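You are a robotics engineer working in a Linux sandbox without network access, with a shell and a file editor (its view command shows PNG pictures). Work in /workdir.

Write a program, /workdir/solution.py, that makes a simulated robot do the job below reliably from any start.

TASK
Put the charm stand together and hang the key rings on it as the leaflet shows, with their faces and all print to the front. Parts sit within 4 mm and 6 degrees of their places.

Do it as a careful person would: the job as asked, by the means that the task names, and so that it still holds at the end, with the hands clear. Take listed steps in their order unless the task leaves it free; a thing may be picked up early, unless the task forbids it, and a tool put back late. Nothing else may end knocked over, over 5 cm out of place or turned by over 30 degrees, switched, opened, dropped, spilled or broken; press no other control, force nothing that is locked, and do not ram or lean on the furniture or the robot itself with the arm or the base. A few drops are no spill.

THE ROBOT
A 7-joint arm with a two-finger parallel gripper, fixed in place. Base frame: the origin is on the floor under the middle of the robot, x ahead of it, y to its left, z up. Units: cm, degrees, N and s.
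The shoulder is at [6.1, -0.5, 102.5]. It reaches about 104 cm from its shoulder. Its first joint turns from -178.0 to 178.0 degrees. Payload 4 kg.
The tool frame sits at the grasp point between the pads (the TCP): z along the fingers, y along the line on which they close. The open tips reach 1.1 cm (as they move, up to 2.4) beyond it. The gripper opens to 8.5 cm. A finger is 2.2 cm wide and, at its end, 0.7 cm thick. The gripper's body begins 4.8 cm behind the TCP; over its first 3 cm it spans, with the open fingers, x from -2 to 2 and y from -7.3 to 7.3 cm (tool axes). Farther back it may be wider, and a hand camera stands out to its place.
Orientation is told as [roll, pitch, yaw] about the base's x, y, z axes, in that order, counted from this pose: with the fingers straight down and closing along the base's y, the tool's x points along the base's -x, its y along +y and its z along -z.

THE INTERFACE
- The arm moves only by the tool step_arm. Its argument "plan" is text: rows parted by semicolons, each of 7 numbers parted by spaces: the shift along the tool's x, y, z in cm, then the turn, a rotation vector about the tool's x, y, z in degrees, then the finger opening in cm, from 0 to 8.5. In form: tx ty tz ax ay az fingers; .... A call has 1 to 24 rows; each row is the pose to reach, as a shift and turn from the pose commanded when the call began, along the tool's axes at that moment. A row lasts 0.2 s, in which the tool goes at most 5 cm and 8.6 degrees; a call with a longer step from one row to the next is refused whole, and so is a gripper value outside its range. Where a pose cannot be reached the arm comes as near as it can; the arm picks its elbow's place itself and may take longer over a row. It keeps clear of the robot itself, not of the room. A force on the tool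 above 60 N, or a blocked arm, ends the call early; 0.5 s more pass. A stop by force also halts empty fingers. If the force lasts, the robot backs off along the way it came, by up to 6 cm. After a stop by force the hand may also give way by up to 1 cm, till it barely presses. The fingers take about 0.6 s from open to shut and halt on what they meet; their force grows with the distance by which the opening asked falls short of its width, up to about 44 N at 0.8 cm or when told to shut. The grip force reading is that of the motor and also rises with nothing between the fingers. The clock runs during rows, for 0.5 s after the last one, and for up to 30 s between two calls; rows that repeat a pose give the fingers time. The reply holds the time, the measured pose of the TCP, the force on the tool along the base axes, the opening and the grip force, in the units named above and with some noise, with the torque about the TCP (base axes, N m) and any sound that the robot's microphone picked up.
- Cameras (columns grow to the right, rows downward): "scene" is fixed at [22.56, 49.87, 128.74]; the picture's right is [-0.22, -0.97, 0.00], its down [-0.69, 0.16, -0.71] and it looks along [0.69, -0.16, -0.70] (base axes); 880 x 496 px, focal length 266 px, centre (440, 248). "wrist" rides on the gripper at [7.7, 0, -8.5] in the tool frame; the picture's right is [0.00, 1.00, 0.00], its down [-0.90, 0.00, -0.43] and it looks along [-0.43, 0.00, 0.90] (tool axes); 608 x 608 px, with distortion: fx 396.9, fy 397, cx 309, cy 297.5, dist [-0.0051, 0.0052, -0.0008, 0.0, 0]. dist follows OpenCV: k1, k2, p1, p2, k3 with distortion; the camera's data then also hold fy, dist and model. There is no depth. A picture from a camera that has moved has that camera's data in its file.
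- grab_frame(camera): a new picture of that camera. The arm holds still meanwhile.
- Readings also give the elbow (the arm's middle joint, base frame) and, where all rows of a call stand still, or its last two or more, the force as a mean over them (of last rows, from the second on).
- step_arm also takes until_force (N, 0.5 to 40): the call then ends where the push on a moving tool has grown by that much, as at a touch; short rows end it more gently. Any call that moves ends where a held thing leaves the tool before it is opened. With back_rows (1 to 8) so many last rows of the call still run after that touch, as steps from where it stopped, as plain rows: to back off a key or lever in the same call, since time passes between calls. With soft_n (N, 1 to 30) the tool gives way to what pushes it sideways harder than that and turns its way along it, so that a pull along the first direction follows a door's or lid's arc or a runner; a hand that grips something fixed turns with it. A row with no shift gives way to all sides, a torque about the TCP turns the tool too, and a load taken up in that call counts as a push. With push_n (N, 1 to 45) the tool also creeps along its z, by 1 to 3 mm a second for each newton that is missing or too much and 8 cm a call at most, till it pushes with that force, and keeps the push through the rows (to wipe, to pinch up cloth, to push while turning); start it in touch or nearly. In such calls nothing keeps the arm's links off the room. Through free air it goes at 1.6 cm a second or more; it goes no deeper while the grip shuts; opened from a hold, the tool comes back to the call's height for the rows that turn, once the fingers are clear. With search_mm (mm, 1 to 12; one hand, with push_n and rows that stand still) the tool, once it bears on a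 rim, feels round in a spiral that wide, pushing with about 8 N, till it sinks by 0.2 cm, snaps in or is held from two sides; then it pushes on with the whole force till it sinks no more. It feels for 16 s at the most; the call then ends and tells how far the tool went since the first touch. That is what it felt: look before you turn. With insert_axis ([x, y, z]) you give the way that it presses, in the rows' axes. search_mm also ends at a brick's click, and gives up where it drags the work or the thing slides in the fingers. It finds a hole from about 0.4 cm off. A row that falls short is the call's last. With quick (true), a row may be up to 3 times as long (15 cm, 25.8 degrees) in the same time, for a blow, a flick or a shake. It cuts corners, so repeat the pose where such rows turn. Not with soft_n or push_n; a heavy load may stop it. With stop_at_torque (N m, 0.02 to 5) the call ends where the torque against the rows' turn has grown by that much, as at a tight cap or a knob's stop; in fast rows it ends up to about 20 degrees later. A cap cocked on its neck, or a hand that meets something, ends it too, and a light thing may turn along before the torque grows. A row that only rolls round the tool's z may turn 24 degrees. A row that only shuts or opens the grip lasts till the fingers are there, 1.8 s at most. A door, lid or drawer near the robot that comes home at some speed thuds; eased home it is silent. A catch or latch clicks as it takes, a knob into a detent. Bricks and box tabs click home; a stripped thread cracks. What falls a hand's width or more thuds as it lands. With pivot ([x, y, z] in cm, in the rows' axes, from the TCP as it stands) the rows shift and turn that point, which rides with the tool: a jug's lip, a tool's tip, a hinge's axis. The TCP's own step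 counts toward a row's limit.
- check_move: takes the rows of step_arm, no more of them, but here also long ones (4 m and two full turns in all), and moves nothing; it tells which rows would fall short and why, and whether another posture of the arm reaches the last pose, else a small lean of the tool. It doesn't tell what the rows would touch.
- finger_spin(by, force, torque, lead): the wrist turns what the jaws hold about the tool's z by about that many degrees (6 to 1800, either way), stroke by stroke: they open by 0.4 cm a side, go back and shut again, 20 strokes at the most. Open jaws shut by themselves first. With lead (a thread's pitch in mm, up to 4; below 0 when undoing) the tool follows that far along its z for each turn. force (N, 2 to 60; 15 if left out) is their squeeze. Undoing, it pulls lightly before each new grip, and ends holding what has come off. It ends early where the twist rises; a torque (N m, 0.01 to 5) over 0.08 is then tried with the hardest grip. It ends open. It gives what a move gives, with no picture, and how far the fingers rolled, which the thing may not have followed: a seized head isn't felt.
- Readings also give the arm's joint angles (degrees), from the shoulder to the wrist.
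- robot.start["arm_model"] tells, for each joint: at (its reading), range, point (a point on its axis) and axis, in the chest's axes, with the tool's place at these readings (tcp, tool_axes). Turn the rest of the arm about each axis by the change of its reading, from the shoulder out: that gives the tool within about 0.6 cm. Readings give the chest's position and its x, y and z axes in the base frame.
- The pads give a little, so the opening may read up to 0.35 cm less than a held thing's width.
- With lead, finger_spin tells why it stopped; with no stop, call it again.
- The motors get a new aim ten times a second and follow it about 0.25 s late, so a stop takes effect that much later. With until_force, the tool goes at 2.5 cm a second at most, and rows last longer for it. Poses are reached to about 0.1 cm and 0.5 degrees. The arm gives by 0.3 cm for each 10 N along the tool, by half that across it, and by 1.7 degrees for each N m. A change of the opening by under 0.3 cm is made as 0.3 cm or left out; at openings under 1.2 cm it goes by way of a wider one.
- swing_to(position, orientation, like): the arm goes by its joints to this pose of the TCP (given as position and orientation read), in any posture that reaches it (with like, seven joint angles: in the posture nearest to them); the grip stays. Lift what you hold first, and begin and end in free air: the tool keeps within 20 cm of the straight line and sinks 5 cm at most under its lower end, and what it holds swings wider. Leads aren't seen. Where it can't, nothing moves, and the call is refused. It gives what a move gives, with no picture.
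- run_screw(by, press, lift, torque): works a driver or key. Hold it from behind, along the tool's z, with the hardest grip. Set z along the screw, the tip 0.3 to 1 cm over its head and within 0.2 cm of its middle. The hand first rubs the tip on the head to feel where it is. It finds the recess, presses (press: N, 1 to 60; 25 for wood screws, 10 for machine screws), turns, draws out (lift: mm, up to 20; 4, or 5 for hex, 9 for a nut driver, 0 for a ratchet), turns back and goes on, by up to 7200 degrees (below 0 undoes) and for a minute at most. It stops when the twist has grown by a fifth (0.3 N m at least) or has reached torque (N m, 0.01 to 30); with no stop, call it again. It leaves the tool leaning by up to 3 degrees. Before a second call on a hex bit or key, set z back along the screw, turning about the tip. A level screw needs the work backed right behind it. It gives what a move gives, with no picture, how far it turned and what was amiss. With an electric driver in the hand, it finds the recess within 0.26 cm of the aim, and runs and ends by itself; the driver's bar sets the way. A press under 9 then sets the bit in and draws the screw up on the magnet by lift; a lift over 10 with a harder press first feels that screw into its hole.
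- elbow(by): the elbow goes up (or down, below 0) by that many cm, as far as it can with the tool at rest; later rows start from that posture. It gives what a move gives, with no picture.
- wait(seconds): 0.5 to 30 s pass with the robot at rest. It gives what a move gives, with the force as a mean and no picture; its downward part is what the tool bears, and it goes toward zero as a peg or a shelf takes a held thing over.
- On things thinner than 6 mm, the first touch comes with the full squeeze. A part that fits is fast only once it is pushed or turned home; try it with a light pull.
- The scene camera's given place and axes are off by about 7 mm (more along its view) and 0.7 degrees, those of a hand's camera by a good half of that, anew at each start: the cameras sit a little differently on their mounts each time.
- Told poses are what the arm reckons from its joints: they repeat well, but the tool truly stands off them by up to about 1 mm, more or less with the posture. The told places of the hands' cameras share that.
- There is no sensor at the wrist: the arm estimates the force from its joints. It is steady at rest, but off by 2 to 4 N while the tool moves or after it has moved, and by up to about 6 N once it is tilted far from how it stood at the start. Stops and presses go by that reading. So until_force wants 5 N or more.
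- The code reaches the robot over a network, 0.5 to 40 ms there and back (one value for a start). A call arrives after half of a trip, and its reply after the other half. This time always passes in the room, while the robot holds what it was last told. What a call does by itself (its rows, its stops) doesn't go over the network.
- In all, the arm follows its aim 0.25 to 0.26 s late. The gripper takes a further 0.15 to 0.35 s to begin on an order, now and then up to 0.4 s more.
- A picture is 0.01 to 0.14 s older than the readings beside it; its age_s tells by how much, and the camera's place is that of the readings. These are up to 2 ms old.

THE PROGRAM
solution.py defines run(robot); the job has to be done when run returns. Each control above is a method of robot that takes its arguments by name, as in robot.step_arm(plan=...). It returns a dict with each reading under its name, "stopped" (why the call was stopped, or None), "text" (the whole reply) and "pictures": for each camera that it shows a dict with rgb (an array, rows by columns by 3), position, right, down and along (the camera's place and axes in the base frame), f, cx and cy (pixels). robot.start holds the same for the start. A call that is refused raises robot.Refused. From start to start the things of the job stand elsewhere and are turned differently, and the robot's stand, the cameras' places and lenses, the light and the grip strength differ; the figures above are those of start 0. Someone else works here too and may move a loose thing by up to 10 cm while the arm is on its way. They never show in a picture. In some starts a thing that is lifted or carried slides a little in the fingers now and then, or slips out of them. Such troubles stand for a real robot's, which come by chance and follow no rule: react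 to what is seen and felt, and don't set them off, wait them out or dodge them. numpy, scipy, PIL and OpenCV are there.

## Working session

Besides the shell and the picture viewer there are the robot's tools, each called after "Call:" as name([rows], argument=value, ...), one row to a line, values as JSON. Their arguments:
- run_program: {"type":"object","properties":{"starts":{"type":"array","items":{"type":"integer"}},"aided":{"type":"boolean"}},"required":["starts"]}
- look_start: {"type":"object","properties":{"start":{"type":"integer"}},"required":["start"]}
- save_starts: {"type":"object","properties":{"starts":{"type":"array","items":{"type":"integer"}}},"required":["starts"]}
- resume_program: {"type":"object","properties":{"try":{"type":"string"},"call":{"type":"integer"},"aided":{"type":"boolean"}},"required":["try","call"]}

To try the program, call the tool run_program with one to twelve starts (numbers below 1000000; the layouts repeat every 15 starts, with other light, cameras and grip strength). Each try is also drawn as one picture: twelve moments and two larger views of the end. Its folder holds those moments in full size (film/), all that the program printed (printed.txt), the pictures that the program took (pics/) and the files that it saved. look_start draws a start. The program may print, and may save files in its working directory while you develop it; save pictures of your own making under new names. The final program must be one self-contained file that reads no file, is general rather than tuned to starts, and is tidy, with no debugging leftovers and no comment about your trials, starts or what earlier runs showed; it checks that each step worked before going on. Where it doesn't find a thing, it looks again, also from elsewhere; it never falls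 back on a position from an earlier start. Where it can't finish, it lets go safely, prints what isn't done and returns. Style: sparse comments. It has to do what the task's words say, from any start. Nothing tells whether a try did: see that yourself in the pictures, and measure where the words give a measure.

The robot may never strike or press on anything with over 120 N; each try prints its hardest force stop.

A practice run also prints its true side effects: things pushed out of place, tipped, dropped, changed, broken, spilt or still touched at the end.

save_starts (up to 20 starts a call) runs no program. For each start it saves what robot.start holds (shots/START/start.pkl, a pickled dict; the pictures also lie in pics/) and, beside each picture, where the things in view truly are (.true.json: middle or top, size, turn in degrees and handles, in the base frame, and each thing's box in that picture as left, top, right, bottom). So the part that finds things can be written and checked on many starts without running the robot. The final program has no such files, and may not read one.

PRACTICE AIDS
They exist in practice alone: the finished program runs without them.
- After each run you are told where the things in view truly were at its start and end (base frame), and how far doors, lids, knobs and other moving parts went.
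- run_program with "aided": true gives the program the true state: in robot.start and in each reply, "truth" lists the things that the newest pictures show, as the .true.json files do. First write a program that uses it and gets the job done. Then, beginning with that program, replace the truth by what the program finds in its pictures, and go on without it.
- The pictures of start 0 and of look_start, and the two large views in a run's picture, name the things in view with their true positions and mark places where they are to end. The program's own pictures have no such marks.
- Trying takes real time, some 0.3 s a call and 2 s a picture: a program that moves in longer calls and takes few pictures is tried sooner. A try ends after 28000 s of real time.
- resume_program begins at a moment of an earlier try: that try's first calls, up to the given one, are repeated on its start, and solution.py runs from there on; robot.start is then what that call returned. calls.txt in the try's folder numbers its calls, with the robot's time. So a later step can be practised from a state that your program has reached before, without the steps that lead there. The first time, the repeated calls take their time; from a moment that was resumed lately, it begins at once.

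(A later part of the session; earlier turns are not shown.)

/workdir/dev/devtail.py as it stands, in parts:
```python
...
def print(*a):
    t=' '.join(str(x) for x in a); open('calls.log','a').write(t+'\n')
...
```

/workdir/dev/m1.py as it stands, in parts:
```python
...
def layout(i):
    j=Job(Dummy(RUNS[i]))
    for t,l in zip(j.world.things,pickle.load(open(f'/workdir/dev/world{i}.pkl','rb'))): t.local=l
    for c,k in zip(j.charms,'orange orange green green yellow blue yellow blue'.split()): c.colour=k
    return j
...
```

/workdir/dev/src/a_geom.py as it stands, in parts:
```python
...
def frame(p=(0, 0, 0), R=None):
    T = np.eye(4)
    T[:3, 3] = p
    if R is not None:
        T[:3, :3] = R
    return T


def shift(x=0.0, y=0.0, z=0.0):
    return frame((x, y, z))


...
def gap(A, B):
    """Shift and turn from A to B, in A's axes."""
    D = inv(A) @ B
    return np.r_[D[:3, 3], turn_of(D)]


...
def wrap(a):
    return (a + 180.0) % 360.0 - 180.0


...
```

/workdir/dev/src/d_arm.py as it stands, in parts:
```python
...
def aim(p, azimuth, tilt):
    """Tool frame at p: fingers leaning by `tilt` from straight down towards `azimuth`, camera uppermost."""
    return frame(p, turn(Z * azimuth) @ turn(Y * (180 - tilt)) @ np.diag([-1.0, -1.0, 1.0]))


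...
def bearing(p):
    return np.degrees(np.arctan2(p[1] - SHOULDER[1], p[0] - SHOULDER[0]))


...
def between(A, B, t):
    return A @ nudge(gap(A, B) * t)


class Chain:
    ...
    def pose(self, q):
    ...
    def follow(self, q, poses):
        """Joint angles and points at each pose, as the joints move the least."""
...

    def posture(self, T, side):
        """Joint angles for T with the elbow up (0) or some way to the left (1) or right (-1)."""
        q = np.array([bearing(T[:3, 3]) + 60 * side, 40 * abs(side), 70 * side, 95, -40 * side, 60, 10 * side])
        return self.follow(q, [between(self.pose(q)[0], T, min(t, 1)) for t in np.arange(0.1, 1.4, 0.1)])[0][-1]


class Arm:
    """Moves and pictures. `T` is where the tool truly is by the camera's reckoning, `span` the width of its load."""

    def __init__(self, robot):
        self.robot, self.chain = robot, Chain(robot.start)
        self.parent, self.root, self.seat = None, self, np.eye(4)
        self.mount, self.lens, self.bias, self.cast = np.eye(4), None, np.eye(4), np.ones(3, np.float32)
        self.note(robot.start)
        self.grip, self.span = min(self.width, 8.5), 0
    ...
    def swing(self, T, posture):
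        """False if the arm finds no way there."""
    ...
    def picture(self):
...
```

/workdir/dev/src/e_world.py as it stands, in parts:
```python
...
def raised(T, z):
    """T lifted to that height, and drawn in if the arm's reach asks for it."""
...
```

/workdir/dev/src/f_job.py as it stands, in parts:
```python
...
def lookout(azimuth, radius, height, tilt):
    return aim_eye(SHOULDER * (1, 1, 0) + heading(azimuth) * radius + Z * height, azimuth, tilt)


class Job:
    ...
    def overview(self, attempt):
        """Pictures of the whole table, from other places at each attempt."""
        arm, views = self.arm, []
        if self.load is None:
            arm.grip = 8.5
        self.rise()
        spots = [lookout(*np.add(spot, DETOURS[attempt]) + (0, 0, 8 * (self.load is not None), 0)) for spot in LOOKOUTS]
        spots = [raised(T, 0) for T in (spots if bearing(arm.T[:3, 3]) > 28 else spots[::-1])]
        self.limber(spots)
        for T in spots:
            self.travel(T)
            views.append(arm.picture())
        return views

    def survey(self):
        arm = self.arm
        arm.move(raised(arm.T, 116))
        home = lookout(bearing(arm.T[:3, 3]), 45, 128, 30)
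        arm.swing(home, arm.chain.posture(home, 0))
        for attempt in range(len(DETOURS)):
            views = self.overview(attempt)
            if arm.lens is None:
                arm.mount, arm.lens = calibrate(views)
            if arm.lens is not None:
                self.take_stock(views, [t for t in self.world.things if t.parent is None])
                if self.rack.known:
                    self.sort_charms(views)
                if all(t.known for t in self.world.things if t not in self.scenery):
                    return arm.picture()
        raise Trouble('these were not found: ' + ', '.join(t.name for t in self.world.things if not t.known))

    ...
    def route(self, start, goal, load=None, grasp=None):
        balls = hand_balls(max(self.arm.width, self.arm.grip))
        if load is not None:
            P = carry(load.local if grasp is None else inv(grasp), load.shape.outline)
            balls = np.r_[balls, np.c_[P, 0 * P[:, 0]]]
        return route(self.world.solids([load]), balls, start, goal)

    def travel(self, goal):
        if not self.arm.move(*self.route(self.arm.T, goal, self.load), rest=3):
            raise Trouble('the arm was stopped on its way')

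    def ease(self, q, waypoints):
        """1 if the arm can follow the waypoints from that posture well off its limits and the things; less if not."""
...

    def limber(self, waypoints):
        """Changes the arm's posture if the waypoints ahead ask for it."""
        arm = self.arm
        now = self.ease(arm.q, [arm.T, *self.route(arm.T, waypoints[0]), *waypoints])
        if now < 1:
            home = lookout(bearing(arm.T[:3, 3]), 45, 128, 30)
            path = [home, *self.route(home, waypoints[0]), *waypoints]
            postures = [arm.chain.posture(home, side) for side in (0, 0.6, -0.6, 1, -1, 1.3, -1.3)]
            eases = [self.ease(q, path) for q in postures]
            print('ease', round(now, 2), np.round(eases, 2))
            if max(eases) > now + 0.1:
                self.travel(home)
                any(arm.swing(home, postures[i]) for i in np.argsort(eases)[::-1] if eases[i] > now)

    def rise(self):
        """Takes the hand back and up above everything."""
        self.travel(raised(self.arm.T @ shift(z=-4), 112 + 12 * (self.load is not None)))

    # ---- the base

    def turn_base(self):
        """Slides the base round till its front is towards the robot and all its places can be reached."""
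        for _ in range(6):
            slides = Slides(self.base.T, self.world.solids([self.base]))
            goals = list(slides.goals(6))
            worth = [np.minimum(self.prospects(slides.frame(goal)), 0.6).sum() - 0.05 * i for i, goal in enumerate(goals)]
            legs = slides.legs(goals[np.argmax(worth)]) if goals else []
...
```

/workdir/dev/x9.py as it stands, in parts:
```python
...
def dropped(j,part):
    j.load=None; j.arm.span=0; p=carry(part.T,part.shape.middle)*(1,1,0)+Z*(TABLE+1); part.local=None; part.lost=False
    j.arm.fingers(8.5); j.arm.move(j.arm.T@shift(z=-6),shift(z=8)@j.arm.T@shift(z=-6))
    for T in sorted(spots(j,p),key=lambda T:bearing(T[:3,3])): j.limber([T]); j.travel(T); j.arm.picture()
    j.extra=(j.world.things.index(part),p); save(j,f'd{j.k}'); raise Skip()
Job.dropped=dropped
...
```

Call:
run_program(starts=[101,130], aided=true)

```text
start 101: the program ran to its end; ended at 265 s after 108 calls; force stops 0; side effects: none; picture: runs/025_start101/film.png
truly, at the start (base frame, cm): slotted stand base middle [62.3, 33.5, 75.2], turned 133.0 degrees; stepped side panel middle [86.0, 31.2, 85.4], turned -48.0 degrees; stepped side panel middle [91.0, 25.6, 85.4], turned -48.0 degrees; peg rail middle [39.9, 43.2, 76.1], turned 21.0 degrees; peg rail middle [37.7, 48.8, 76.1], turned 21.0 degrees; header sign middle [35.0, 55.7, 78.4], turned 21.0 degrees; price tag middle [78.1, 19.9, 76.5], turned -70.0 degrees; pink clay dish middle [72.9, 8.9, 75.1], turned -91.0 degrees; green clay dish middle [74.6, -7.4, 75.1], turned -120.0 degrees; orange cat key ring middle [45.0, 24.1, 77.3], turned -53.0 degrees; green cat key ring middle [56.2, 9.2, 77.3], turned -53.0 degrees; orange cat key ring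 middle [48.7, 19.1, 77.3], turned -53.0 degrees; green cat key ring middle [52.5, 14.2, 77.3], turned -53.0 degrees; blue bear key ring middle [53.5, 22.8, 77.3], turned -53.0 degrees; yellow bear key ring middle [57.3, 17.8, 77.3], turned -53.0 degrees; blue bear key ring middle [61.0, 12.9, 77.3], turned -53.0 degrees
truly, at the end (base frame, cm): slotted stand base middle [65.5, 38.1, 75.2], turned -15.0 degrees; stepped side panel middle [55.5, 44.0, 85.4], turned -15.0 degrees; stepped side panel middle [77.1, 38.1, 85.4], turned -15.0 degrees; peg rail middle [39.9, 42.9, 75.3], turned 21.0 degrees; peg rail middle [65.2, 36.9, 86.4], turned -15.0 degrees; header sign middle [35.0, 55.7, 78.4], turned 21.0 degrees; price tag middle [78.1, 19.9, 76.5], turned -70.0 degrees; pink clay dish middle [72.9, 8.9, 75.1], turned -91.0 degrees; green clay dish middle [74.6, -7.4, 75.1], turned -120.0 degrees; orange cat key ring middle [45.0, 24.1, 77.3], turned -53.0 degrees; green cat key ring middle [56.2, 9.2, 77.3], turned -53.0 degrees; orange cat key ring middle [48.7, 19.1, 77.3], turned -53.0 degrees; green cat key ring middle [52.5, 14.2, 77.3], turned -53.0 degrees; blue bear key ring middle [53.5, 22.8, 77.3], turned -53.0 degrees; yellow bear key ring middle [57.3, 17.8, 77.3], turned -53.0 degrees; blue bear key ring middle [61.0, 12.9, 77.3], turned -53.0 degrees

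start 130: the program ran to its end; ended at 779 s after 387 calls; force stops 0; side effects: none; picture: runs/025_start130/film.png
truly, at the start (base frame, cm): slotted stand base middle [66.3, 41.8, 75.2], turned 166.0 degrees; stepped side panel middle [82.4, 21.9, 85.4], turned -77.0 degrees; stepped side panel middle [84.1, 14.5, 85.4], turned -77.0 degrees; peg rail middle [44.3, 49.8, 76.1], turned 43.0 degrees; peg rail middle [40.3, 54.2, 76.1], turned 43.0 degrees; header sign middle [35.3, 59.5, 78.4], turned 43.0 degrees; price tag middle [73.0, 7.7, 76.5], turned -62.0 degrees; pink clay dish middle [67.0, 0.7, 75.1], turned -153.0 degrees; green clay dish middle [76.8, -6.2, 75.1], turned 99.0 degrees; orange cat key ring middle [44.2, 24.4, 77.3], turned -47.0 degrees; green cat key ring middle [56.9, 10.8, 77.3], turned -47.0 degrees; orange cat key ring middle [48.4, 19.9, 77.3], turned -47.0 degrees; green cat key ring middle [52.7, 15.3, 77.3], turned -47.0 degrees; blue bear key ring middle [52.8, 24.0, 77.3], turned -47.0 degrees; yellow bear key ring middle [57.0, 19.4, 77.3], turned -47.0 degrees; blue bear key ring middle [61.3, 14.9, 77.3], turned -47.0 degrees
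truly, at the end (base frame, cm): slotted stand base middle [61.7, 40.1, 75.2], turned -12.0 degrees; stepped side panel middle [51.4, 45.4, 85.4], turned -12.0 degrees; stepped side panel middle [73.3, 40.7, 85.4], turned -12.0 degrees; peg rail middle [62.2, 42.8, 95.1], turned -12.0 degrees; peg rail middle [61.4, 38.9, 86.3], turned -12.0 degrees; header sign middle [63.1, 46.6, 97.5], turned -12.0 degrees; price tag middle [60.3, 33.7, 77.5], turned -12.0 degrees; pink clay dish middle [54.4, 36.1, 77.0], turned -109.0 degrees; green clay dish middle [66.7, 33.5, 77.0], turned 153.0 degrees; orange cat key ring middle [63.7, 37.9, 84.4], turned -12.0 degrees; green cat key ring middle [68.6, 36.7, 84.4], turned -11.0 degrees; orange cat key ring middle [54.0, 40.0, 84.4], turned -13.0 degrees; green cat key ring middle [58.8, 38.9, 84.4], turned -14.0 degrees; blue bear key ring middle [54.7, 43.8, 93.2], turned -14.0 degrees; yellow bear key ring middle [59.6, 42.9, 93.2], turned -14.0 degrees; blue bear key ring middle [64.5, 41.8, 93.2], turned -12.0 degrees
```

```bash
cd /workdir; python3 dev/ends.py 025; python3 dev/score.py 025_start130; grep -h "^seen.*key\|^push" runs/025_start130/calls.log; grep -B8 "left the tool" runs/025_start101/calls.log | cut -c1-200
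```

```text
== 025_start101 4 steps 0 pushes False t=265
   rail3:   #99 step_ until_force=25 t=251 p=[38.65, 44.28, 82.15] w=0.00 F=[-1, 0, 2] q= stopped in row 7: the held thing left the tool; the commanded pose is now the measured one
   rail3:  #99 step_ until_force=25 t=251 p=[38.65, 44.28, 82.15] w=0.00 F=[-1, 0, 2] q= stopped in row 7: the held thing left the tool; the commanded pose is now the measured one TROUBLE the load slipped out of the fingers
   rail3:  ! DROP rail [39.3 44.5 78.1]
   rail3:   #106 step_ t=265 p=[33.7, 35.3, 106.88] w=8.53 F=[-2, 0, 0] q= out of reach, approached as far as the arm can: row 4 (row 4: joint 5, 7 at its end (1 is at the shoulder); short by 1.6 cm and 1.0 degrees)
   rail3:  #106 step_ t=265 p=[33.7, 35.3, 106.88] w=8.53 F=[-2, 0, 0] q= out of reach, approached as far as the arm can: row 4 (row 4: joint 5, 7 at its end (1 is at the shoulder); short by 1.6 cm and 1.0 degrees) TROUBLE end the arm was stopped on its way
== 025_start130 16 steps 11 pushes True t=779
   rail3: 4 offs off [-0. -0.01 1.49 -0.19 0.05 -0.12]
025_start130
   387 yellow bear -10 -0 -0.05 -1.9 2
seen orange key ring [ 0.06 -0.34  0.01  0.8  -1.93  0.83] 0.91 302
seen green key ring [-0.03 -0.37  0.01  0.54  2.52 -0.9 ] 0.88 310
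seen orange key ring [ 0.05 -0.52  0.03  0.38 -1.08 -5.85] 0.88 305
seen green key ring [ 0.01 -0.19 -0.01  1.04 -0.47  0.91] 0.91 298
seen orange key ring [-0.15 -0.36 -0.05  0.75  1.92 -1.55] 0.91 303
push -0.1
seen orange key ring [ 0.04 -0.16 -0.07  0.63 -2.45 -3.39] 0.9 310
push -0.04
seen orange key ring [-0.08 -0.05 -0.1   0.83  0.22 -0.56] 0.9 303
seen green key ring [-0.01 -0.41  0.01  0.69 -2.55 -3.12] 0.88 309
push -0.1
seen green key ring [-0.19 -0.23 -0.04  2.59  2.62 -1.27] 0.83 307
push -0.1
seen green key ring [-0.18 -0.15 -0.06  0.74  2.28 -1.95] 0.89 309
seen orange key ring [ -0.08  -0.44   0.01   1.08   1.75 -13.33] 0.86 304
push -0.1
seen orange key ring [ 0.01 -0.06 -0.06  1.2   1.25  0.36] 0.89 297
seen green key ring [ 0.04 -0.17 -0.02  0.87  0.06  1.57] 0.9 308
seen blue key ring [-0.09 -0.44 -0.02  0.44  2.45 -0.84] 0.82 303
seen yellow key ring [-0.08 -0.61 -0.03  1.19  1.57 -0.13] 0.91 303
seen blue key ring [-0.07 -0.49 -0.02  0.61  2.    0.54] 0.85 303
seen yellow key ring [-0.05 -0.48 -0.03  0.83  2.4   0.33] 0.92 290
seen blue key ring [ 0.05 -0.46 -0.04  0.54 -1.11 -4.82] 0.85 304
push -0.1
seen blue key ring [-0.12 -0.14 -0.07  0.98  2.24 -1.11] 0.9 302
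seen yellow key ring [ 0.03 -0.6  -0.05  0.95 -2.08 -2.33] 0.92 296
push -0.1
seen yellow key ring [ 0.04 -0.25 -0.04  1.22 -2.13 -4.21] 0.89 308
push -0.1
seen yellow key ring [-0.15 -0.15 -0.06  2.26  1.59 -2.2 ] 0.92 303
push -0.1
seen yellow key ring [-0.14 -0.03 -0.12  2.91  1.83 -1.6 ] 0.92 297
seen blue key ring [ 0.08 -0.48 -0.06  0.78 -1.42 -2.63] 0.86 299
push -0.1
seen blue key ring [-0.07 -0.08 -0.08  1.3   2.24 -0.38] 0.9 301
seen yellow key ring [-0.05 -0.45 -0.06  0.86  3.4   1.27] 0.93 290
push -0.1
seen yellow key ring [-0.06 -0.03 -0.09  1.06  2.24 -1.23] 0.93 290
look base [-0.   -0.01  0.02 -0.04  0.05 -0.01] 0.92 765
seen rail [-0.09  0.01  0.14  0.14 -0.94 -0.04] 1.0 201
STEP rail 1.3 tilt 34
  #95 step_ t=243 p=[34.98, 42.77, 84.21] w=2.13 F=[-2, 0, -1] q=[97, 38, 38, 118, 22, 6, -70] 
look rail holder [-0.11  0.02  0.1   0.03  0.01 -0.05] 0.98 282
  #97 step_ until_force=12 t=247 p=[38.63, 44.22, 78.54] w=2.13 F=[0, 0, 0] q= 
  #98 step_ t=249 p=[38.63, 44.22, 78.58] w=0.92 F=[-1, 0, 0] q= 
held [-0.1   0.05  0.    0.14 -0.21 -0.29] 0.92
  #99 step_ until_force=25 t=251 p=[38.65, 44.28, 82.15] w=0.00 F=[-1, 0, 2] q= stopped in row 7: the held thing left the tool; the commanded pose is now the measured one
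```

```bash
cd /workdir; python3 - <<'E'
p='dev/src/f_job.py'; s=open(p).read()
a=s.index("    def limber(self"); b=s.index("    # ---- the base")
s=s[:a]+'''    def limber(self, waypoints):
        """Changes the arm's posture, high above the table, if the waypoints ahead ask for it."""
        arm = self.arm
        now, options = self.ease(arm.q, [arm.T, *self.route(arm.T, waypoints[0]), *waypoints]), []
        home = lookout(bearing(arm.T[:3, 3]), 45, 128, 30)
        for hub in (home, raised(frame(home[:3, 3], waypoints[0][:3, :3]), 0)):
            if max([now] + [1.5 * option[0] for option in options]) < 1:
                path = [hub, *self.route(hub, waypoints[0]), *waypoints]
                options += [(self.ease(q, path), hub, q) for q in arm.chain.postures(hub)]
        options = sorted([option for option in options if option[0] > now + 0.1], key=lambda option: -option[0])
        if options:
            print('ease', round(now, 2), np.round([o[0] for o in options], 2))
            if self.ease(arm.q, [arm.T, *self.route(arm.T, home)]) > 0.2:
                self.travel(home)
            else:
                self.rise()
            any(arm.swing(hub, q) for _, hub, q in options)

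    def rise(self):
        """Takes the hand back and up above everything."""
        self.travel(raised(self.arm.T @ shift(z=-4), 116 + 8 * (self.load is not None)))

'''+s[b:]
s=s.replace("""        self.rise()
        spots = [lookout""","""        spots = [lookout""")
open(p,'w').write(s)
p='dev/src/d_arm.py'; s=open(p).read()
a=s.index("    def posture(self"); b=s.index("class Arm:")
s=s[:a]+'''    def postures(self, T):
        """Joint angles for T, with the elbow up or some way to either side and the wrist bent either way."""
        found = []
        for side in (0, 0.6, -0.6, 1, -1, 1.3, -1.3):
            q = np.array([bearing(T[:3, 3]) + 60 * side, 40 * abs(side), 70 * side, 95, -40 * side, 60, 10 * side])
            found.append(self.follow(q, [between(self.pose(q)[0], T, min(t, 1)) for t in np.arange(0.1, 1.4, 0.1)])[0][-1])
        return [wrap(q) for q in found] + [wrap(q * (1, 1, 1, 1, 1, -1, 1) + (0, 0, 0, 0, 180, 0, 180)) for q in found]


'''+s[b:]
open(p,'w').write(s)
p='dev/src/f_job.py'; s=open(p).read()
s=s.replace("arm.chain.posture(home, 0))","arm.chain.postures(home)[0])")
s=s.replace("""        spots = [raised(T, 0) for T in (spots if bearing(arm.T[:3, 3]) > 28 else spots[::-1])]
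        self.limber(spots)
""","""        spots = [raised(T, 0) for T in spots]
        if attempt or arm.lens is not None:
            self.rise()
            self.limber(spots)
""")
open(p,'w').write(s)
p='dev/x9.py'; s=open(p).read()
s=s.replace("j.limber([T]); j.travel(T); j.arm.picture()\n","\n        try: j.limber([T]); j.travel(T); j.arm.picture()\n        except Trouble: print('! spot')\n")
open(p,'w').write(s)
E
cd dev; cat > t41.py <<'E'
from m1 import *
j=layout(1); c=j.arm.chain
T=aim((50,20,115),120,30)
for q in c.postures(T): print(q.round(0),gap(c.pose(q)[0],T).round(1))
E
python3 t41.py; cd ..; python3 dev/build.py dev/x9.py
```

```text
[  7.  30.   0.  55. -29. 106. 108.] [ 0. -0.  0.  0.  0.  0.]
[ 17.  30.  20.  56. -38. 109. 114.] [-0. -0.  0.  0.  0.  0.]
[-20.  44. -74.  54.  14. 101.  79.] [-0. -0.  0.  0. -0. -0.]
[ 26.  32.  40.  56. -46. 114. 119.] [-0. -0.  0.  0.  0.  0.]
[-20.  55. -99.  54.  34. 106.  66.] [-0.  0.  0.  0. -0. -0.]
[ 31.  34.  52.  57. -52. 118. 122.] [ 0. -0.  0.  0.  0.  0.]
[ -18.   59. -109.   54.   42.  110.   60.] [-0.  0.  0.  0. -0. -0.]
[   7.   30.    0.   55.  151. -106.  -72.] [ 0.1  0.  -0.   0.  -0.  -0. ]
[  17.   30.   20.   56.  142. -109.  -66.] [ 0.1  0.  -0.   0.  -0.  -0. ]
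[ -20.   44.  -74.   54. -166. -101. -101.] [ 0.1 -0.  -0.   0.  -0.  -0. ]
[  26.   32.   40.   56.  134. -114.  -61.] [ 0.1  0.  -0.   0.  -0.  -0. ]
[ -20.   55.  -99.   54. -146. -106. -114.] [ 0.1 -0.  -0.  -0.  -0.  -0. ]
[  31.   34.   52.   57.  128. -118.  -58.] [ 0.1  0.  -0.   0.  -0.  -0. ]
[ -18.   59. -109.   54. -138. -110. -120.] [ 0.1 -0.  -0.  -0.  -0.  -0. ]
```

Call:
run_program(starts=[131,132,133,134,135,136,137,138,139,140,141,142], aided=true)

```text
start 131: the program ran to its end; ended at 766 s after 393 calls; force stops 0; side effects: none; picture: runs/026_start131/film.png
truly, at the start (base frame, cm): slotted stand base middle [62.3, 33.5, 75.2], turned 133.0 degrees; stepped side panel middle [86.0, 31.3, 85.4], turned -48.0 degrees; stepped side panel middle [91.0, 25.6, 85.4], turned -48.0 degrees; peg rail middle [39.9, 43.3, 76.1], turned 21.0 degrees; peg rail middle [37.7, 48.8, 76.1], turned 21.0 degrees; header sign middle [35.0, 55.7, 78.4], turned 21.0 degrees; price tag middle [78.1, 19.9, 76.5], turned -70.0 degrees; pink clay dish middle [72.9, 8.9, 75.1], turned -91.0 degrees; green clay dish middle [74.6, -7.4, 75.1], turned -120.0 degrees; orange cat key ring middle [45.0, 24.1, 77.3], turned -53.0 degrees; green cat key ring middle [56.2, 9.3, 77.3], turned -53.0 degrees; orange cat key ring middle [48.7, 19.2, 77.3], turned -53.0 degrees; green cat key ring middle [52.5, 14.2, 77.3], turned -53.0 degrees; blue bear key ring middle [53.5, 22.8, 77.3], turned -53.0 degrees; yellow bear key ring middle [57.3, 17.8, 77.3], turned -53.0 degrees; blue bear key ring middle [61.0, 12.9, 77.3], turned -53.0 degrees
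truly, at the end (base frame, cm): slotted stand base middle [66.6, 37.7, 75.2], turned -11.0 degrees; stepped side panel middle [56.2, 42.8, 85.4], turned -11.0 degrees; stepped side panel middle [78.2, 38.5, 85.4], turned -11.0 degrees; peg rail middle [67.1, 40.4, 95.1], turned -11.0 degrees; peg rail middle [66.4, 36.4, 86.3], turned -11.0 degrees; header sign middle [67.9, 44.2, 97.5], turned -11.0 degrees; price tag middle [65.4, 31.2, 77.5], turned -11.0 degrees; pink clay dish middle [59.4, 33.6, 77.0], turned -47.0 degrees; green clay dish middle [71.8, 31.2, 77.0], turned -68.0 degrees; orange cat key ring middle [58.8, 37.4, 84.4], turned -12.0 degrees; green cat key ring middle [63.8, 36.5, 84.4], turned -12.0 degrees; orange cat key ring middle [68.7, 35.5, 84.4], turned -11.0 degrees; green cat key ring middle [73.6, 34.5, 84.4], turned -11.0 degrees; blue bear key ring middle [59.6, 41.3, 93.2], turned -12.0 degrees; yellow bear key ring middle [64.4, 40.0, 93.2], turned -14.0 degrees; blue bear key ring middle [69.3, 39.0, 93.2], turned -13.0 degrees

start 132: the program ran to its end; ended at 787 s after 403 calls; force stops 0; side effects: none; picture: runs/026_start132/film.png
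truly, at the start (base frame, cm): slotted stand base middle [65.3, 41.8, 75.2], turned -49.0 degrees; stepped side panel middle [74.8, 20.4, 85.4], turned -26.0 degrees; stepped side panel middle [81.6, 17.0, 85.4], turned -26.0 degrees; peg rail middle [46.2, 48.1, 76.1], turned 48.0 degrees; peg rail middle [41.7, 52.2, 76.1], turned 48.0 degrees; header sign middle [36.3, 57.1, 78.4], turned 48.0 degrees; price tag middle [69.3, 9.0, 76.5], turned -6.0 degrees; pink clay dish middle [76.3, -2.1, 75.1], turned -163.0 degrees; green clay dish middle [53.7, 29.6, 75.1], turned 95.0 degrees; orange cat key ring middle [34.2, 24.1, 77.3], turned -37.0 degrees; green cat key ring middle [49.1, 12.9, 77.3], turned -37.0 degrees; orange cat key ring middle [39.2, 20.3, 77.3], turned -37.0 degrees; green cat key ring middle [44.1, 16.6, 77.3], turned -37.0 degrees; blue bear key ring middle [42.8, 25.1, 77.3], turned -37.0 degrees; yellow bear key ring middle [47.7, 21.4, 77.3], turned -37.0 degrees; blue bear key ring middle [52.7, 17.7, 77.3], turned -37.0 degrees
truly, at the end (base frame, cm): slotted stand base middle [62.4, 40.9, 75.2], turned -14.0 degrees; stepped side panel middle [52.3, 46.5, 85.4], turned -14.0 degrees; stepped side panel middle [74.0, 41.2, 85.4], turned -14.0 degrees; peg rail middle [63.1, 43.6, 95.1], turned -14.0 degrees; peg rail middle [62.1, 39.7, 86.3], turned -14.0 degrees; header sign middle [64.0, 47.4, 97.5], turned -14.0 degrees; price tag middle [60.9, 34.5, 77.5], turned -14.0 degrees; pink clay dish middle [55.0, 37.2, 77.0], turned -118.0 degrees; green clay dish middle [67.2, 34.2, 77.0], turned 141.0 degrees; orange cat key ring middle [64.3, 38.6, 84.4], turned -15.0 degrees; green cat key ring middle [59.6, 39.8, 84.4],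 turned -15.0 degrees; orange cat key ring middle [54.6, 41.1, 84.4], turned -15.0 degrees; green cat key ring middle [69.4, 37.4, 84.4], turned -13.0 degrees; blue bear key ring middle [65.3, 41.8, 93.2], turned -13.0 degrees; yellow bear key ring middle [60.5, 43.3, 93.2], turned -16.0 degrees; blue bear key ring middle [55.6, 44.9, 93.2], turned -17.0 degrees

start 133: the program ran to its end; ended at 751 s after 375 calls; force stops 0; side effects: none; picture: runs/026_start133/film.png
truly, at the start (base frame, cm): slotted stand base middle [71.5, 28.0, 75.2], turned -127.0 degrees; stepped side panel middle [75.6, 6.4, 85.4], turned -42.0 degrees; stepped side panel middle [81.2, 1.3, 85.4], turned -42.0 degrees; peg rail middle [48.4, 34.0, 76.1], turned 51.0 degrees; peg rail middle [43.8, 37.8, 76.1], turned 51.0 degrees; header sign middle [38.1, 42.4, 78.4], turned 51.0 degrees; price tag middle [70.0, -8.8, 76.5], turned -51.0 degrees; pink clay dish middle [73.8, -18.7, 75.1], turned -19.0 degrees; green clay dish middle [89.3, -4.4, 75.1], turned 52.0 degrees; orange cat key ring middle [41.0, 12.5, 77.3], turned -43.0 degrees; green cat key ring middle [54.6, -0.2, 77.3], turned -43.0 degrees; orange cat key ring middle [45.6, 8.2, 77.3], turned -43.0 degrees; green cat key ring middle [50.1, 4.0, 77.3], turned -43.0 degrees; blue bear key ring middle [49.7, 12.6, 77.3], turned -43.0 degrees; yellow bear key ring middle [54.2, 8.4, 77.3], turned -43.0 degrees; blue bear key ring middle [58.7, 4.1, 77.3], turned -43.0 degrees
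truly, at the end (base frame, cm): slotted stand base middle [66.0, 27.2, 75.2], turned -38.0 degrees; stepped side panel middle [59.1, 36.4, 85.4], turned -38.0 degrees; stepped side panel middle [76.7, 22.6, 85.4], turned -38.0 degrees; peg rail middle [67.7, 29.3, 95.1], turned -38.0 degrees; peg rail middle [65.2, 26.1, 86.3], turned -38.0 degrees; header sign middle [70.1, 32.4, 97.5], turned -38.0 degrees; price tag middle [62.0, 22.0, 77.5], turned -38.0 degrees; pink clay dish middle [57.7, 26.8, 77.0], turned 9.0 degrees; green clay dish middle [67.6, 19.0, 77.0], turned 79.0 degrees; orange cat key ring middle [66.8, 24.3, 84.4], turned -39.0 degrees; green cat key ring middle [70.8, 21.1, 84.4], turned -38.0 degrees; orange cat key ring middle [59.0, 30.3, 84.4], turned -38.0 degrees; green cat key ring middle [62.9, 27.2, 84.4], turned -41.0 degrees; blue bear key ring middle [69.4, 27.5, 93.2], turned -38.0 degrees; yellow bear key ring middle [65.4, 30.5, 93.2], turned -38.0 degrees; blue bear key ring middle [61.4, 33.5, 93.2], turned -41.0 degrees

start 134: the program ran to its end; ended at 78 s after 21 calls; force stops 0; side effects: none; picture: runs/026_start134/film.png
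truly, at the start (base frame, cm): slotted stand base middle [61.3, 37.9, 75.2], turned 60.0 degrees; stepped side panel middle [76.7, 20.1, 85.4], turned -49.0 degrees; stepped side panel middle [81.7, 14.4, 85.4], turned -49.0 degrees; peg rail middle [34.8, 38.4, 76.1], turned 32.0 degrees; peg rail middle [31.6, 43.5, 76.1], turned 32.0 degrees; header sign middle [27.8, 49.8, 78.4], turned 32.0 degrees; price tag middle [65.7, 7.5, 76.5], turned -20.0 degrees; pink clay dish middle [82.1, 3.6, 75.1], turned 70.0 degrees; green clay dish middle [68.1, -8.3, 75.1], turned -157.0 degrees; orange cat key ring middle [39.8, 20.5, 77.3], turned -42.0 degrees; green cat key ring middle [53.6, 8.0, 77.3], turned -42.0 degrees; orange cat key ring middle [44.4, 16.3, 77.3], turned -42.0 degrees; green cat key ring middle [49.0, 12.2, 77.3], turned -42.0 degrees; blue bear key ring middle [48.4, 20.8, 77.3], turned -42.0 degrees; yellow bear key ring middle [53.0, 16.6, 77.3], turned -42.0 degrees; blue bear key ring middle [57.6, 12.4, 77.3], turned -42.0 degrees
truly, at the end (base frame, cm): slotted stand base middle [65.5, 30.4, 75.2], turned 58.0 degrees; stepped side panel middle [76.7, 20.1, 85.4], turned -49.0 degrees; stepped side panel middle [81.7, 14.4, 85.4], turned -49.0 degrees; peg rail middle [34.8, 38.4, 76.1], turned 32.0 degrees; peg rail middle [31.6, 43.5, 76.1], turned 32.0 degrees; header sign middle [27.8, 49.8, 78.4], turned 32.0 degrees; price tag middle [65.7, 7.5, 76.5], turned -20.0 degrees; pink clay dish middle [82.1, 3.6, 75.1], turned 70.0 degrees; green clay dish middle [68.1, -8.3, 75.1], turned -157.0 degrees; orange cat key ring middle [39.8, 20.5, 77.3], turned -42.0 degrees; green cat key ring middle [53.6, 8.0, 77.3], turned -42.0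 degrees; orange cat key ring middle [44.4, 16.3, 77.3], turned -42.0 degrees; green cat key ring middle [49.0, 12.2, 77.3], turned -42.0 degrees; blue bear key ring middle [48.4, 20.8, 77.3], turned -42.0 degrees; yellow bear key ring middle [53.0, 16.6, 77.3], turned -42.0 degrees; blue bear key ring middle [57.6, 12.4, 77.3], turned -42.0 degrees

start 135: the program ran to its end; ended at 640 s after 335 calls; force stops 0; side effects: none; picture: runs/026_start135/film.png
truly, at the start (base frame, cm): slotted stand base middle [64.3, 31.9, 75.2], turned -32.0 degrees; stepped side panel middle [84.2, 20.0, 85.4], turned -74.0 degrees; stepped side panel middle [86.2, 12.7, 85.4], turned -74.0 degrees; peg rail middle [43.1, 41.3, 76.1], turned 41.0 degrees; peg rail middle [39.1, 45.9, 76.1], turned 41.0 degrees; header sign middle [34.3, 51.4, 78.4], turned 41.0 degrees; price tag middle [69.1, 5.0, 76.5], turned -45.0 degrees; pink clay dish middle [73.6, -7.9, 75.1], turned -110.0 degrees; green clay dish middle [67.1, -2.8, 75.1], turned 66.0 degrees; orange cat key ring middle [44.4, 19.3, 77.3], turned -44.0 degrees; green cat key ring middle [57.7, 6.3, 77.3], turned -44.0 degrees; orange cat key ring middle [48.9, 14.9, 77.3], turned -44.0 degrees; green cat key ring middle [53.3, 10.6, 77.3], turned -44.0 degrees; blue bear key ring middle [53.1, 19.2, 77.3], turned -44.0 degrees; yellow bear key ring middle [57.5, 14.9, 77.3], turned -44.0 degrees; blue bear key ring middle [61.9, 10.5, 77.3], turned -44.0 degrees
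truly, at the end (base frame, cm): slotted stand base middle [64.4, 32.0, 75.2], turned -32.0 degrees; stepped side panel middle [56.4, 40.4, 85.4], turned -32.0 degrees; stepped side panel middle [75.5, 28.6, 85.4], turned -32.0 degrees; peg rail middle [65.8, 34.3, 95.1], turned -32.0 degrees; peg rail middle [63.7, 30.9, 86.3], turned -32.0 degrees; header sign middle [67.9, 37.6, 97.5], turned -32.0 degrees; price tag middle [60.9, 26.4, 77.5], turned -32.0 degrees; pink clay dish middle [56.2, 30.6, 77.0], turned -85.0 degrees; green clay dish middle [66.8, 24.1, 77.0], turned 97.0 degrees; orange cat key ring middle [65.7, 29.2, 84.4], turned -33.0 degrees; green cat key ring middle [69.9, 26.4, 84.4], turned -32.0 degrees; orange cat key ring middle [57.1, 34.3, 84.4], turned -34.0 degrees; green cat key ring middle [61.3, 31.7, 84.4], turned -32.0 degrees; blue bear key ring middle [59.1, 37.8, 93.2], turned -32.0 degrees; yellow bear key ring middle [63.4, 35.3, 93.2], turned -32.0 degrees; blue bear key ring middle [67.7, 32.6, 93.2], turned -32.0 degrees

start 136: the program ran to its end; ended at 687 s after 358 calls; force stops 0; side effects: none; picture: runs/026_start136/film.png
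truly, at the start (base frame, cm): slotted stand base middle [62.4, 38.4, 75.2], turned 62.0 degrees; stepped side panel middle [73.6, 18.0, 85.4], turned -39.0 degrees; stepped side panel middle [79.6, 13.3, 85.4], turned -39.0 degrees; peg rail middle [32.8, 38.3, 76.1], turned 50.0 degrees; peg rail middle [28.2, 42.1, 76.1], turned 50.0 degrees; header sign middle [22.6, 46.8, 78.4], turned 50.0 degrees; price tag middle [57.2, 9.4, 76.5], turned -31.0 degrees; pink clay dish middle [73.6, 0.7, 75.1], turned -130.0 degrees; green clay dish middle [51.5, -0.5, 75.1], turned 35.0 degrees; orange cat key ring middle [32.0, 21.8, 77.3], turned -27.0 degrees; green cat key ring middle [48.5, 13.3, 77.3], turned -27.0 degrees; orange cat key ring middle [37.5, 19.0, 77.3], turned -27.0 degrees; green cat key ring middle [43.0, 16.1, 77.3], turned -27.0 degrees; blue bear key ring middle [40.3, 24.3, 77.3], turned -27.0 degrees; yellow bear key ring middle [45.8, 21.4, 77.3], turned -27.0 degrees; blue bear key ring middle [51.3, 18.6, 77.3], turned -27.0 degrees
truly, at the end (base frame, cm): slotted stand base middle [61.5, 39.8, 75.2], turned -13.0 degrees; stepped side panel middle [51.2, 45.2, 85.4], turned -13.0 degrees; stepped side panel middle [73.1, 40.3, 85.4], turned -13.0 degrees; peg rail middle [62.1, 42.5, 95.1], turned -13.0 degrees; peg rail middle [61.2, 38.6, 86.3], turned -13.0 degrees; header sign middle [22.5, 46.8, 78.4], turned 50.0 degrees; price tag middle [60.1, 33.4, 77.5], turned -13.0 degrees; pink clay dish middle [54.1, 35.9, 77.0], turned -88.0 degrees; green clay dish middle [66.4, 33.1, 77.0], turned 73.0 degrees; orange cat key ring middle [63.5, 37.8, 84.4], turned -13.0 degrees; green cat key ring middle [58.6, 38.6, 84.4], turned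 -13.0 degrees; orange cat key ring middle [53.8, 39.8, 84.4], turned -13.0 degrees; green cat key ring middle [68.5, 36.4, 84.4], turned -12.0 degrees; blue bear key ring middle [64.3, 41.5, 93.2], turned -16.0 degrees; yellow bear key ring middle [59.5, 42.6, 93.2], turned -14.0 degrees; blue bear key ring middle [54.6, 43.6, 93.2], turned -13.0 degrees

start 137: the program ran to its end; ended at 709 s after 382 calls; force stops 0; side effects: none; picture: runs/026_start137/film.png
truly, at the start (base frame, cm): slotted stand base middle [66.0, 36.2, 75.2], turned -162.0 degrees; stepped side panel middle [73.7, 17.1, 85.4], turned -44.0 degrees; stepped side panel middle [79.1, 11.8, 85.4], turned -44.0 degrees; peg rail middle [45.9, 48.0, 76.1], turned 42.0 degrees; peg rail middle [41.9, 52.5, 76.1], turned 42.0 degrees; header sign middle [37.0, 58.0, 78.4], turned 42.0 degrees; price tag middle [60.1, 1.7, 76.5], turned -59.0 degrees; pink clay dish middle [92.6, 8.0, 75.1], turned 76.0 degrees; green clay dish middle [81.3, -1.3, 75.1], turned -35.0 degrees; orange cat key ring middle [37.6, 19.2, 77.3], turned -30.0 degrees; green cat key ring middle [53.8, 10.0, 77.3], turned -30.0 degrees; orange cat key ring middle [43.0, 16.2, 77.3], turned -30.0 degrees; green cat key ring middle [48.4, 13.1, 77.3], turned -30.0 degrees; blue bear key ring middle [46.0, 21.4, 77.3], turned -30.0 degrees; yellow bear key ring middle [51.4, 18.3, 77.3], turned -30.0 degrees; blue bear key ring middle [56.8, 15.3, 77.3], turned -30.0 degrees
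truly, at the end (base frame, cm): slotted stand base middle [61.0, 35.0, 75.2], turned -22.0 degrees; stepped side panel middle [51.8, 42.0, 85.4], turned -22.0 degrees; stepped side panel middle [72.5, 33.5, 85.4], turned -22.0 degrees; peg rail middle [62.0, 37.5, 95.1], turned -22.0 degrees; peg rail middle [60.5, 33.8, 86.3], turned -22.0 degrees; header sign middle [63.5, 41.1, 97.5], turned -22.0 degrees; price tag middle [58.5, 28.9, 77.5], turned -22.0 degrees; pink clay dish middle [53.2, 32.3, 77.0], turned 113.0 degrees; green clay dish middle [64.7, 27.6, 77.0], turned 3.0 degrees; orange cat key ring middle [62.6, 32.4, 84.4], turned -22.0 degrees; green cat key ring middle [67.2, 30.5, 84.4], turned -23.0 degrees; orange cat key ring middle [53.4, 36.3, 84.4], turned -23.0 degrees; green cat key ring middle [58.0, 34.3, 84.4], turned -23.0 degrees; blue bear key ring middle [54.9, 39.8, 93.2], turned -24.0 degrees; yellow bear key ring middle [59.4, 38.0, 93.2], turned -23.0 degrees; blue bear key ring middle [64.0, 36.0, 93.2], turned -25.0 degrees

start 138: the program ran to its end; ended at 658 s after 290 calls; force stops 0; side effects: stand bear2 is still touched; picture: runs/026_start138/film.png
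truly, at the start (base frame, cm): slotted stand base middle [56.7, 32.2, 75.2], turned 162.0 degrees; stepped side panel middle [76.2, 17.2, 85.4], turned -43.0 degrees; stepped side panel middle [81.7, 12.0, 85.4], turned -43.0 degrees; peg rail middle [35.5, 42.3, 76.1], turned 41.0 degrees; peg rail middle [31.5, 46.8, 76.1], turned 41.0 degrees; header sign middle [26.7, 52.3, 78.4], turned 41.0 degrees; price tag middle [68.2, 2.9, 76.5], turned -17.0 degrees; pink clay dish middle [58.6, -5.3, 75.1], turned 91.0 degrees; green clay dish middle [76.1, -4.4, 75.1], turned 163.0 degrees; orange cat key ring middle [37.2, 18.7, 77.3], turned -55.0 degrees; green cat key ring middle [47.8, 3.4, 77.3], turned -55.0 degrees; orange cat key ring middle [40.7, 13.6, 77.3], turned -55.0 degrees; green cat key ring middle [44.2, 8.5, 77.3], turned -55.0 degrees; blue bear key ring middle [45.7, 17.0, 77.3], turned -55.0 degrees; yellow bear key ring middle [49.2, 11.9, 77.3], turned -55.0 degrees; blue bear key ring middle [52.7, 6.8, 77.3], turned -55.0 degrees
truly, at the end (base frame, cm): slotted stand base middle [54.7, 38.1, 75.2], turned -124.0 degrees; stepped side panel middle [63.4, 45.7, 85.4], turned -124.0 degrees; stepped side panel middle [51.0, 27.1, 85.4], turned -124.0 degrees; peg rail middle [56.9, 36.6, 95.2], turned -124.0 degrees; peg rail middle [53.6, 38.8, 86.3], turned -124.0 degrees; header sign middle [60.2, 34.4, 97.5], turned -124.0 degrees; price tag middle [49.2, 41.8, 77.5], turned -124.0 degrees; pink clay dish middle [53.6, 46.3, 77.0], turned 40.0 degrees; green clay dish middle [46.7, 35.8, 77.0], turned 89.0 degrees; orange cat key ring middle [57.4, 45.4, 84.4], turned -122.0 degrees; green cat key ring middle [49.0, 32.8, 84.4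], turned -123.0 degrees; orange cat key ring middle [51.7, 37.0, 84.4], turned -123.0 degrees; green cat key ring middle [54.6, 41.1, 84.4], turned -124.0 degrees; blue bear key ring middle [45.7, 17.0, 77.3], turned -55.0 degrees; yellow bear key ring middle [49.2, 11.9, 77.3], turned -55.0 degrees; blue bear key ring middle [46.8, 23.4, 100.8], turned -87.0 degrees

start 139: the program ran to its end; ended at 658 s after 350 calls; force stops 0; side effects: none; picture: runs/026_start139/film.png
truly, at the start (base frame, cm): slotted stand base middle [66.1, 30.3, 75.2], turned 40.0 degrees; stepped side panel middle [81.0, 14.9, 85.4], turned -17.0 degrees; stepped side panel middle [88.2, 12.7, 85.4], turned -17.0 degrees; peg rail middle [42.5, 33.9, 76.1], turned 48.0 degrees; peg rail middle [38.0, 37.9, 76.1], turned 48.0 degrees; header sign middle [32.5, 42.8, 78.4], turned 48.0 degrees; price tag middle [75.6, -2.4, 76.5], turned -77.0 degrees; pink clay dish middle [67.7, 6.2, 75.1], turned -79.0 degrees; green clay dish middle [79.6, -16.0, 75.1], turned 131.0 degrees; orange cat key ring middle [42.6, 11.9, 77.3], turned -47.0 degrees; green cat key ring middle [55.4, -1.6, 77.3], turned -47.0 degrees; orange cat key ring middle [46.9, 7.4, 77.3], turned -47.0 degrees; green cat key ring middle [51.1, 2.9, 77.3], turned -47.0 degrees; blue bear key ring middle [51.2, 11.5, 77.3], turned -47.0 degrees; yellow bear key ring middle [55.5, 7.0, 77.3], turned -47.0 degrees; blue bear key ring middle [59.7, 2.5, 77.3], turned -47.0 degrees
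truly, at the end (base frame, cm): slotted stand base middle [65.2, 30.6, 75.2], turned -24.0 degrees; stepped side panel middle [56.3, 37.9, 85.4], turned -24.0 degrees; stepped side panel middle [76.7, 28.7, 85.4], turned -24.0 degrees; peg rail middle [66.3, 33.0, 95.1], turned -24.0 degrees; peg rail middle [64.7, 29.4, 86.3], turned -24.0 degrees; header sign middle [67.9, 36.6, 97.5], turned -24.0 degrees; price tag middle [62.5, 24.5, 77.5], turned -24.0 degrees; pink clay dish middle [57.3, 28.1, 77.0], turned -44.0 degrees; green clay dish middle [68.7, 23.0, 77.0], turned 167.0 degrees; orange cat key ring middle [66.9, 27.9, 84.4], turned -24.0 degrees; green cat key ring middle [71.4, 25.8, 84.4], turned -24.0 degrees; orange cat key ring middle [57.5, 32.0, 84.4], turned -27.0 degrees; green cat key ring middle [62.3, 29.9, 84.4], turned -27.0 degrees; blue bear key ring middle [59.3, 35.7, 93.2], turned -25.0 degrees; yellow bear key ring middle [63.9, 33.6, 93.2], turned -25.0 degrees; blue bear key ring middle [68.4, 31.6, 93.2], turned -24.0 degrees

start 140: the program ran to its end; ended at 227 s after 91 calls; force stops 0; side effects: none; picture: runs/026_start140/film.png
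truly, at the start (base frame, cm): slotted stand base middle [63.7, 38.6, 75.2], turned -28.0 degrees; stepped side panel middle [82.3, 22.7, 85.4], turned -20.0 degrees; stepped side panel middle [89.4, 20.1, 85.4], turned -20.0 degrees; peg rail middle [40.5, 43.8, 76.1], turned 49.0 degrees; peg rail middle [36.0, 47.8, 76.1], turned 49.0 degrees; header sign middle [30.5, 52.6, 78.4], turned 49.0 degrees; price tag middle [70.6, 15.5, 76.5], turned -58.0 degrees; pink clay dish middle [63.3, 11.8, 75.1], turned -65.0 degrees; green clay dish middle [74.7, -6.3, 75.1], turned 152.0 degrees; orange cat key ring middle [38.2, 30.1, 77.3], turned -49.0 degrees; green cat key ring middle [50.4, 16.1, 77.3], turned -49.0 degrees; orange cat key ring middle [42.3, 25.4, 77.3], turned -49.0 degrees; green cat key ring middle [46.3, 20.7, 77.3], turned -49.0 degrees; blue bear key ring middle [46.8, 29.4, 77.3], turned -49.0 degrees; yellow bear key ring middle [50.8, 24.7, 77.3], turned -49.0 degrees; blue bear key ring middle [54.9, 20.0, 77.3], turned -49.0 degrees
truly, at the end (base frame, cm): slotted stand base middle [63.7, 38.4, 75.2], turned -14.0 degrees; stepped side panel middle [53.6, 44.0, 85.4], turned -14.0 degrees; stepped side panel middle [75.3, 38.5, 85.4], turned -14.0 degrees; peg rail middle [40.5, 43.8, 76.1], turned 48.0 degrees; peg rail middle [35.5, 46.3, 75.7], turned 36.0 degrees; header sign middle [30.5, 52.6, 78.4], turned 49.0 degrees; price tag middle [70.6, 15.5, 76.5], turned -58.0 degrees; pink clay dish middle [63.3, 11.8, 75.1], turned -65.0 degrees; green clay dish middle [74.7, -6.3, 75.1], turned 152.0 degrees; orange cat key ring middle [38.2, 30.1, 77.3], turned -49.0 degrees; green cat key ring middle [50.4, 16.1, 77.3], turned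 -49.0 degrees; orange cat key ring middle [42.3, 25.4, 77.3], turned -49.0 degrees; green cat key ring middle [46.3, 20.7, 77.3], turned -49.0 degrees; blue bear key ring middle [46.8, 29.4, 77.3], turned -49.0 degrees; yellow bear key ring middle [50.8, 24.7, 77.3], turned -49.0 degrees; blue bear key ring middle [54.9, 20.0, 77.3], turned -49.0 degrees

start 141: the program ran to its end; ended at 684 s after 356 calls; force stops 0; side effects: none; picture: runs/026_start141/film.png
truly, at the start (base frame, cm): slotted stand base middle [70.3, 33.5, 75.2], turned 53.0 degrees; stepped side panel middle [83.2, 15.2, 85.4], turned -57.0 degrees; stepped side panel middle [87.4, 8.8, 85.4], turned -57.0 degrees; peg rail middle [41.4, 36.5, 76.1], turned 31.0 degrees; peg rail middle [38.3, 41.7, 76.1], turned 31.0 degrees; header sign middle [34.6, 48.0, 78.4], turned 31.0 degrees; price tag middle [72.2, 9.2, 76.5], turned -22.0 degrees; pink clay dish middle [78.0, -12.5, 75.1], turned -81.0 degrees; green clay dish middle [69.6, -4.1, 75.1], turned 39.0 degrees; orange cat key ring middle [44.2, 25.3, 77.3], turned -61.0 degrees; green cat key ring middle [53.2, 9.0, 77.3], turned -61.0 degrees; orange cat key ring middle [47.2, 19.8, 77.3], turned -61.0 degrees; green cat key ring middle [50.2, 14.4, 77.3], turned -61.0 degrees; blue bear key ring middle [52.5, 22.7, 77.3], turned -61.0 degrees; yellow bear key ring middle [55.4, 17.3, 77.3], turned -61.0 degrees; blue bear key ring middle [58.4, 11.9, 77.3], turned -61.0 degrees
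truly, at the end (base frame, cm): slotted stand base middle [69.5, 33.8, 75.2], turned -12.0 degrees; stepped side panel middle [59.2, 39.0, 85.4], turned -12.0 degrees; stepped side panel middle [81.1, 34.5, 85.4], turned -12.0 degrees; peg rail middle [70.1, 36.5, 95.1], turned -12.0 degrees; peg rail middle [69.3, 32.5, 86.3], turned -12.0 degrees; header sign middle [70.9, 40.3, 97.5], turned -12.0 degrees; price tag middle [68.3, 27.3, 77.5], turned -11.0 degrees; pink clay dish middle [62.3, 29.7, 77.0], turned -36.0 degrees; green clay dish middle [74.6, 27.1, 77.0], turned 95.0 degrees; orange cat key ring middle [61.9, 33.6, 84.4], turned -11.0 degrees; green cat key ring middle [66.7, 32.5, 84.4], turned -12.0 degrees; orange cat key ring middle [71.7, 31.6, 84.4], turned -10.0 degrees; green cat key ring middle [76.5, 30.5, 84.4], turned -13.0 degrees; blue bear key ring middle [72.4, 35.6, 93.2], turned -12.0 degrees; yellow bear key ring middle [77.3, 34.5, 93.2], turned -11.0 degrees; blue bear key ring middle [62.6, 37.6, 93.2], turned -12.0 degrees

start 142: the program ran to its end; ended at 734 s after 389 calls; force stops 0; side effects: none; picture: runs/026_start142/film.png
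truly, at the start (base frame, cm): slotted stand base middle [68.8, 32.1, 75.2], turned -49.0 degrees; stepped side panel middle [82.6, 15.4, 85.4], turned -41.0 degrees; stepped side panel middle [88.3, 10.4, 85.4], turned -41.0 degrees; peg rail middle [40.6, 40.1, 76.1], turned 46.0 degrees; peg rail middle [36.3, 44.3, 76.1], turned 46.0 degrees; header sign middle [31.1, 49.4, 78.4], turned 46.0 degrees; price tag middle [75.0, 3.8, 76.5], turned -37.0 degrees; pink clay dish middle [83.5, -1.2, 75.1], turned 68.0 degrees; green clay dish middle [63.6, -0.9, 75.1], turned -90.0 degrees; orange cat key ring middle [43.6, 25.4, 77.3], turned -55.0 degrees; green cat key ring middle [54.2, 10.1, 77.3], turned -55.0 degrees; orange cat key ring middle [47.1, 20.3, 77.3], turned -55.0 degrees; green cat key ring middle [50.6, 15.2, 77.3], turned -55.0 degrees; blue bear key ring middle [52.0, 23.7, 77.3], turned -55.0 degrees; yellow bear key ring middle [55.6, 18.6, 77.3], turned -55.0 degrees; blue bear key ring middle [59.1, 13.5, 77.3], turned -55.0 degrees
truly, at the end (base frame, cm): slotted stand base middle [66.7, 36.0, 75.2], turned -14.0 degrees; stepped side panel middle [56.6, 41.7, 85.4], turned -14.0 degrees; stepped side panel middle [78.3, 36.2, 85.4], turned -14.0 degrees; peg rail middle [67.4, 38.7, 95.1], turned -14.0 degrees; peg rail middle [66.4, 34.8, 86.3], turned -14.0 degrees; header sign middle [68.4, 42.5, 97.5], turned -14.0 degrees; price tag middle [65.1, 29.7, 77.5], turned -14.0 degrees; pink clay dish middle [59.3, 32.3, 77.0], turned 127.0 degrees; green clay dish middle [71.4, 29.2, 77.0], turned -41.0 degrees; orange cat key ring middle [59.0, 36.1, 84.4], turned -16.0 degrees; green cat key ring middle [63.8, 34.9, 84.4],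 turned -16.0 degrees; orange cat key ring middle [68.6, 33.6, 84.4], turned -14.0 degrees; green cat key ring middle [73.6, 32.4, 84.4], turned -15.0 degrees; blue bear key ring middle [69.6, 37.6, 93.2], turned -16.0 degrees; yellow bear key ring middle [64.9, 38.9, 93.2], turned -15.0 degrees; blue bear key ring middle [60.0, 40.0, 93.2], turned -17.0 degrees
```

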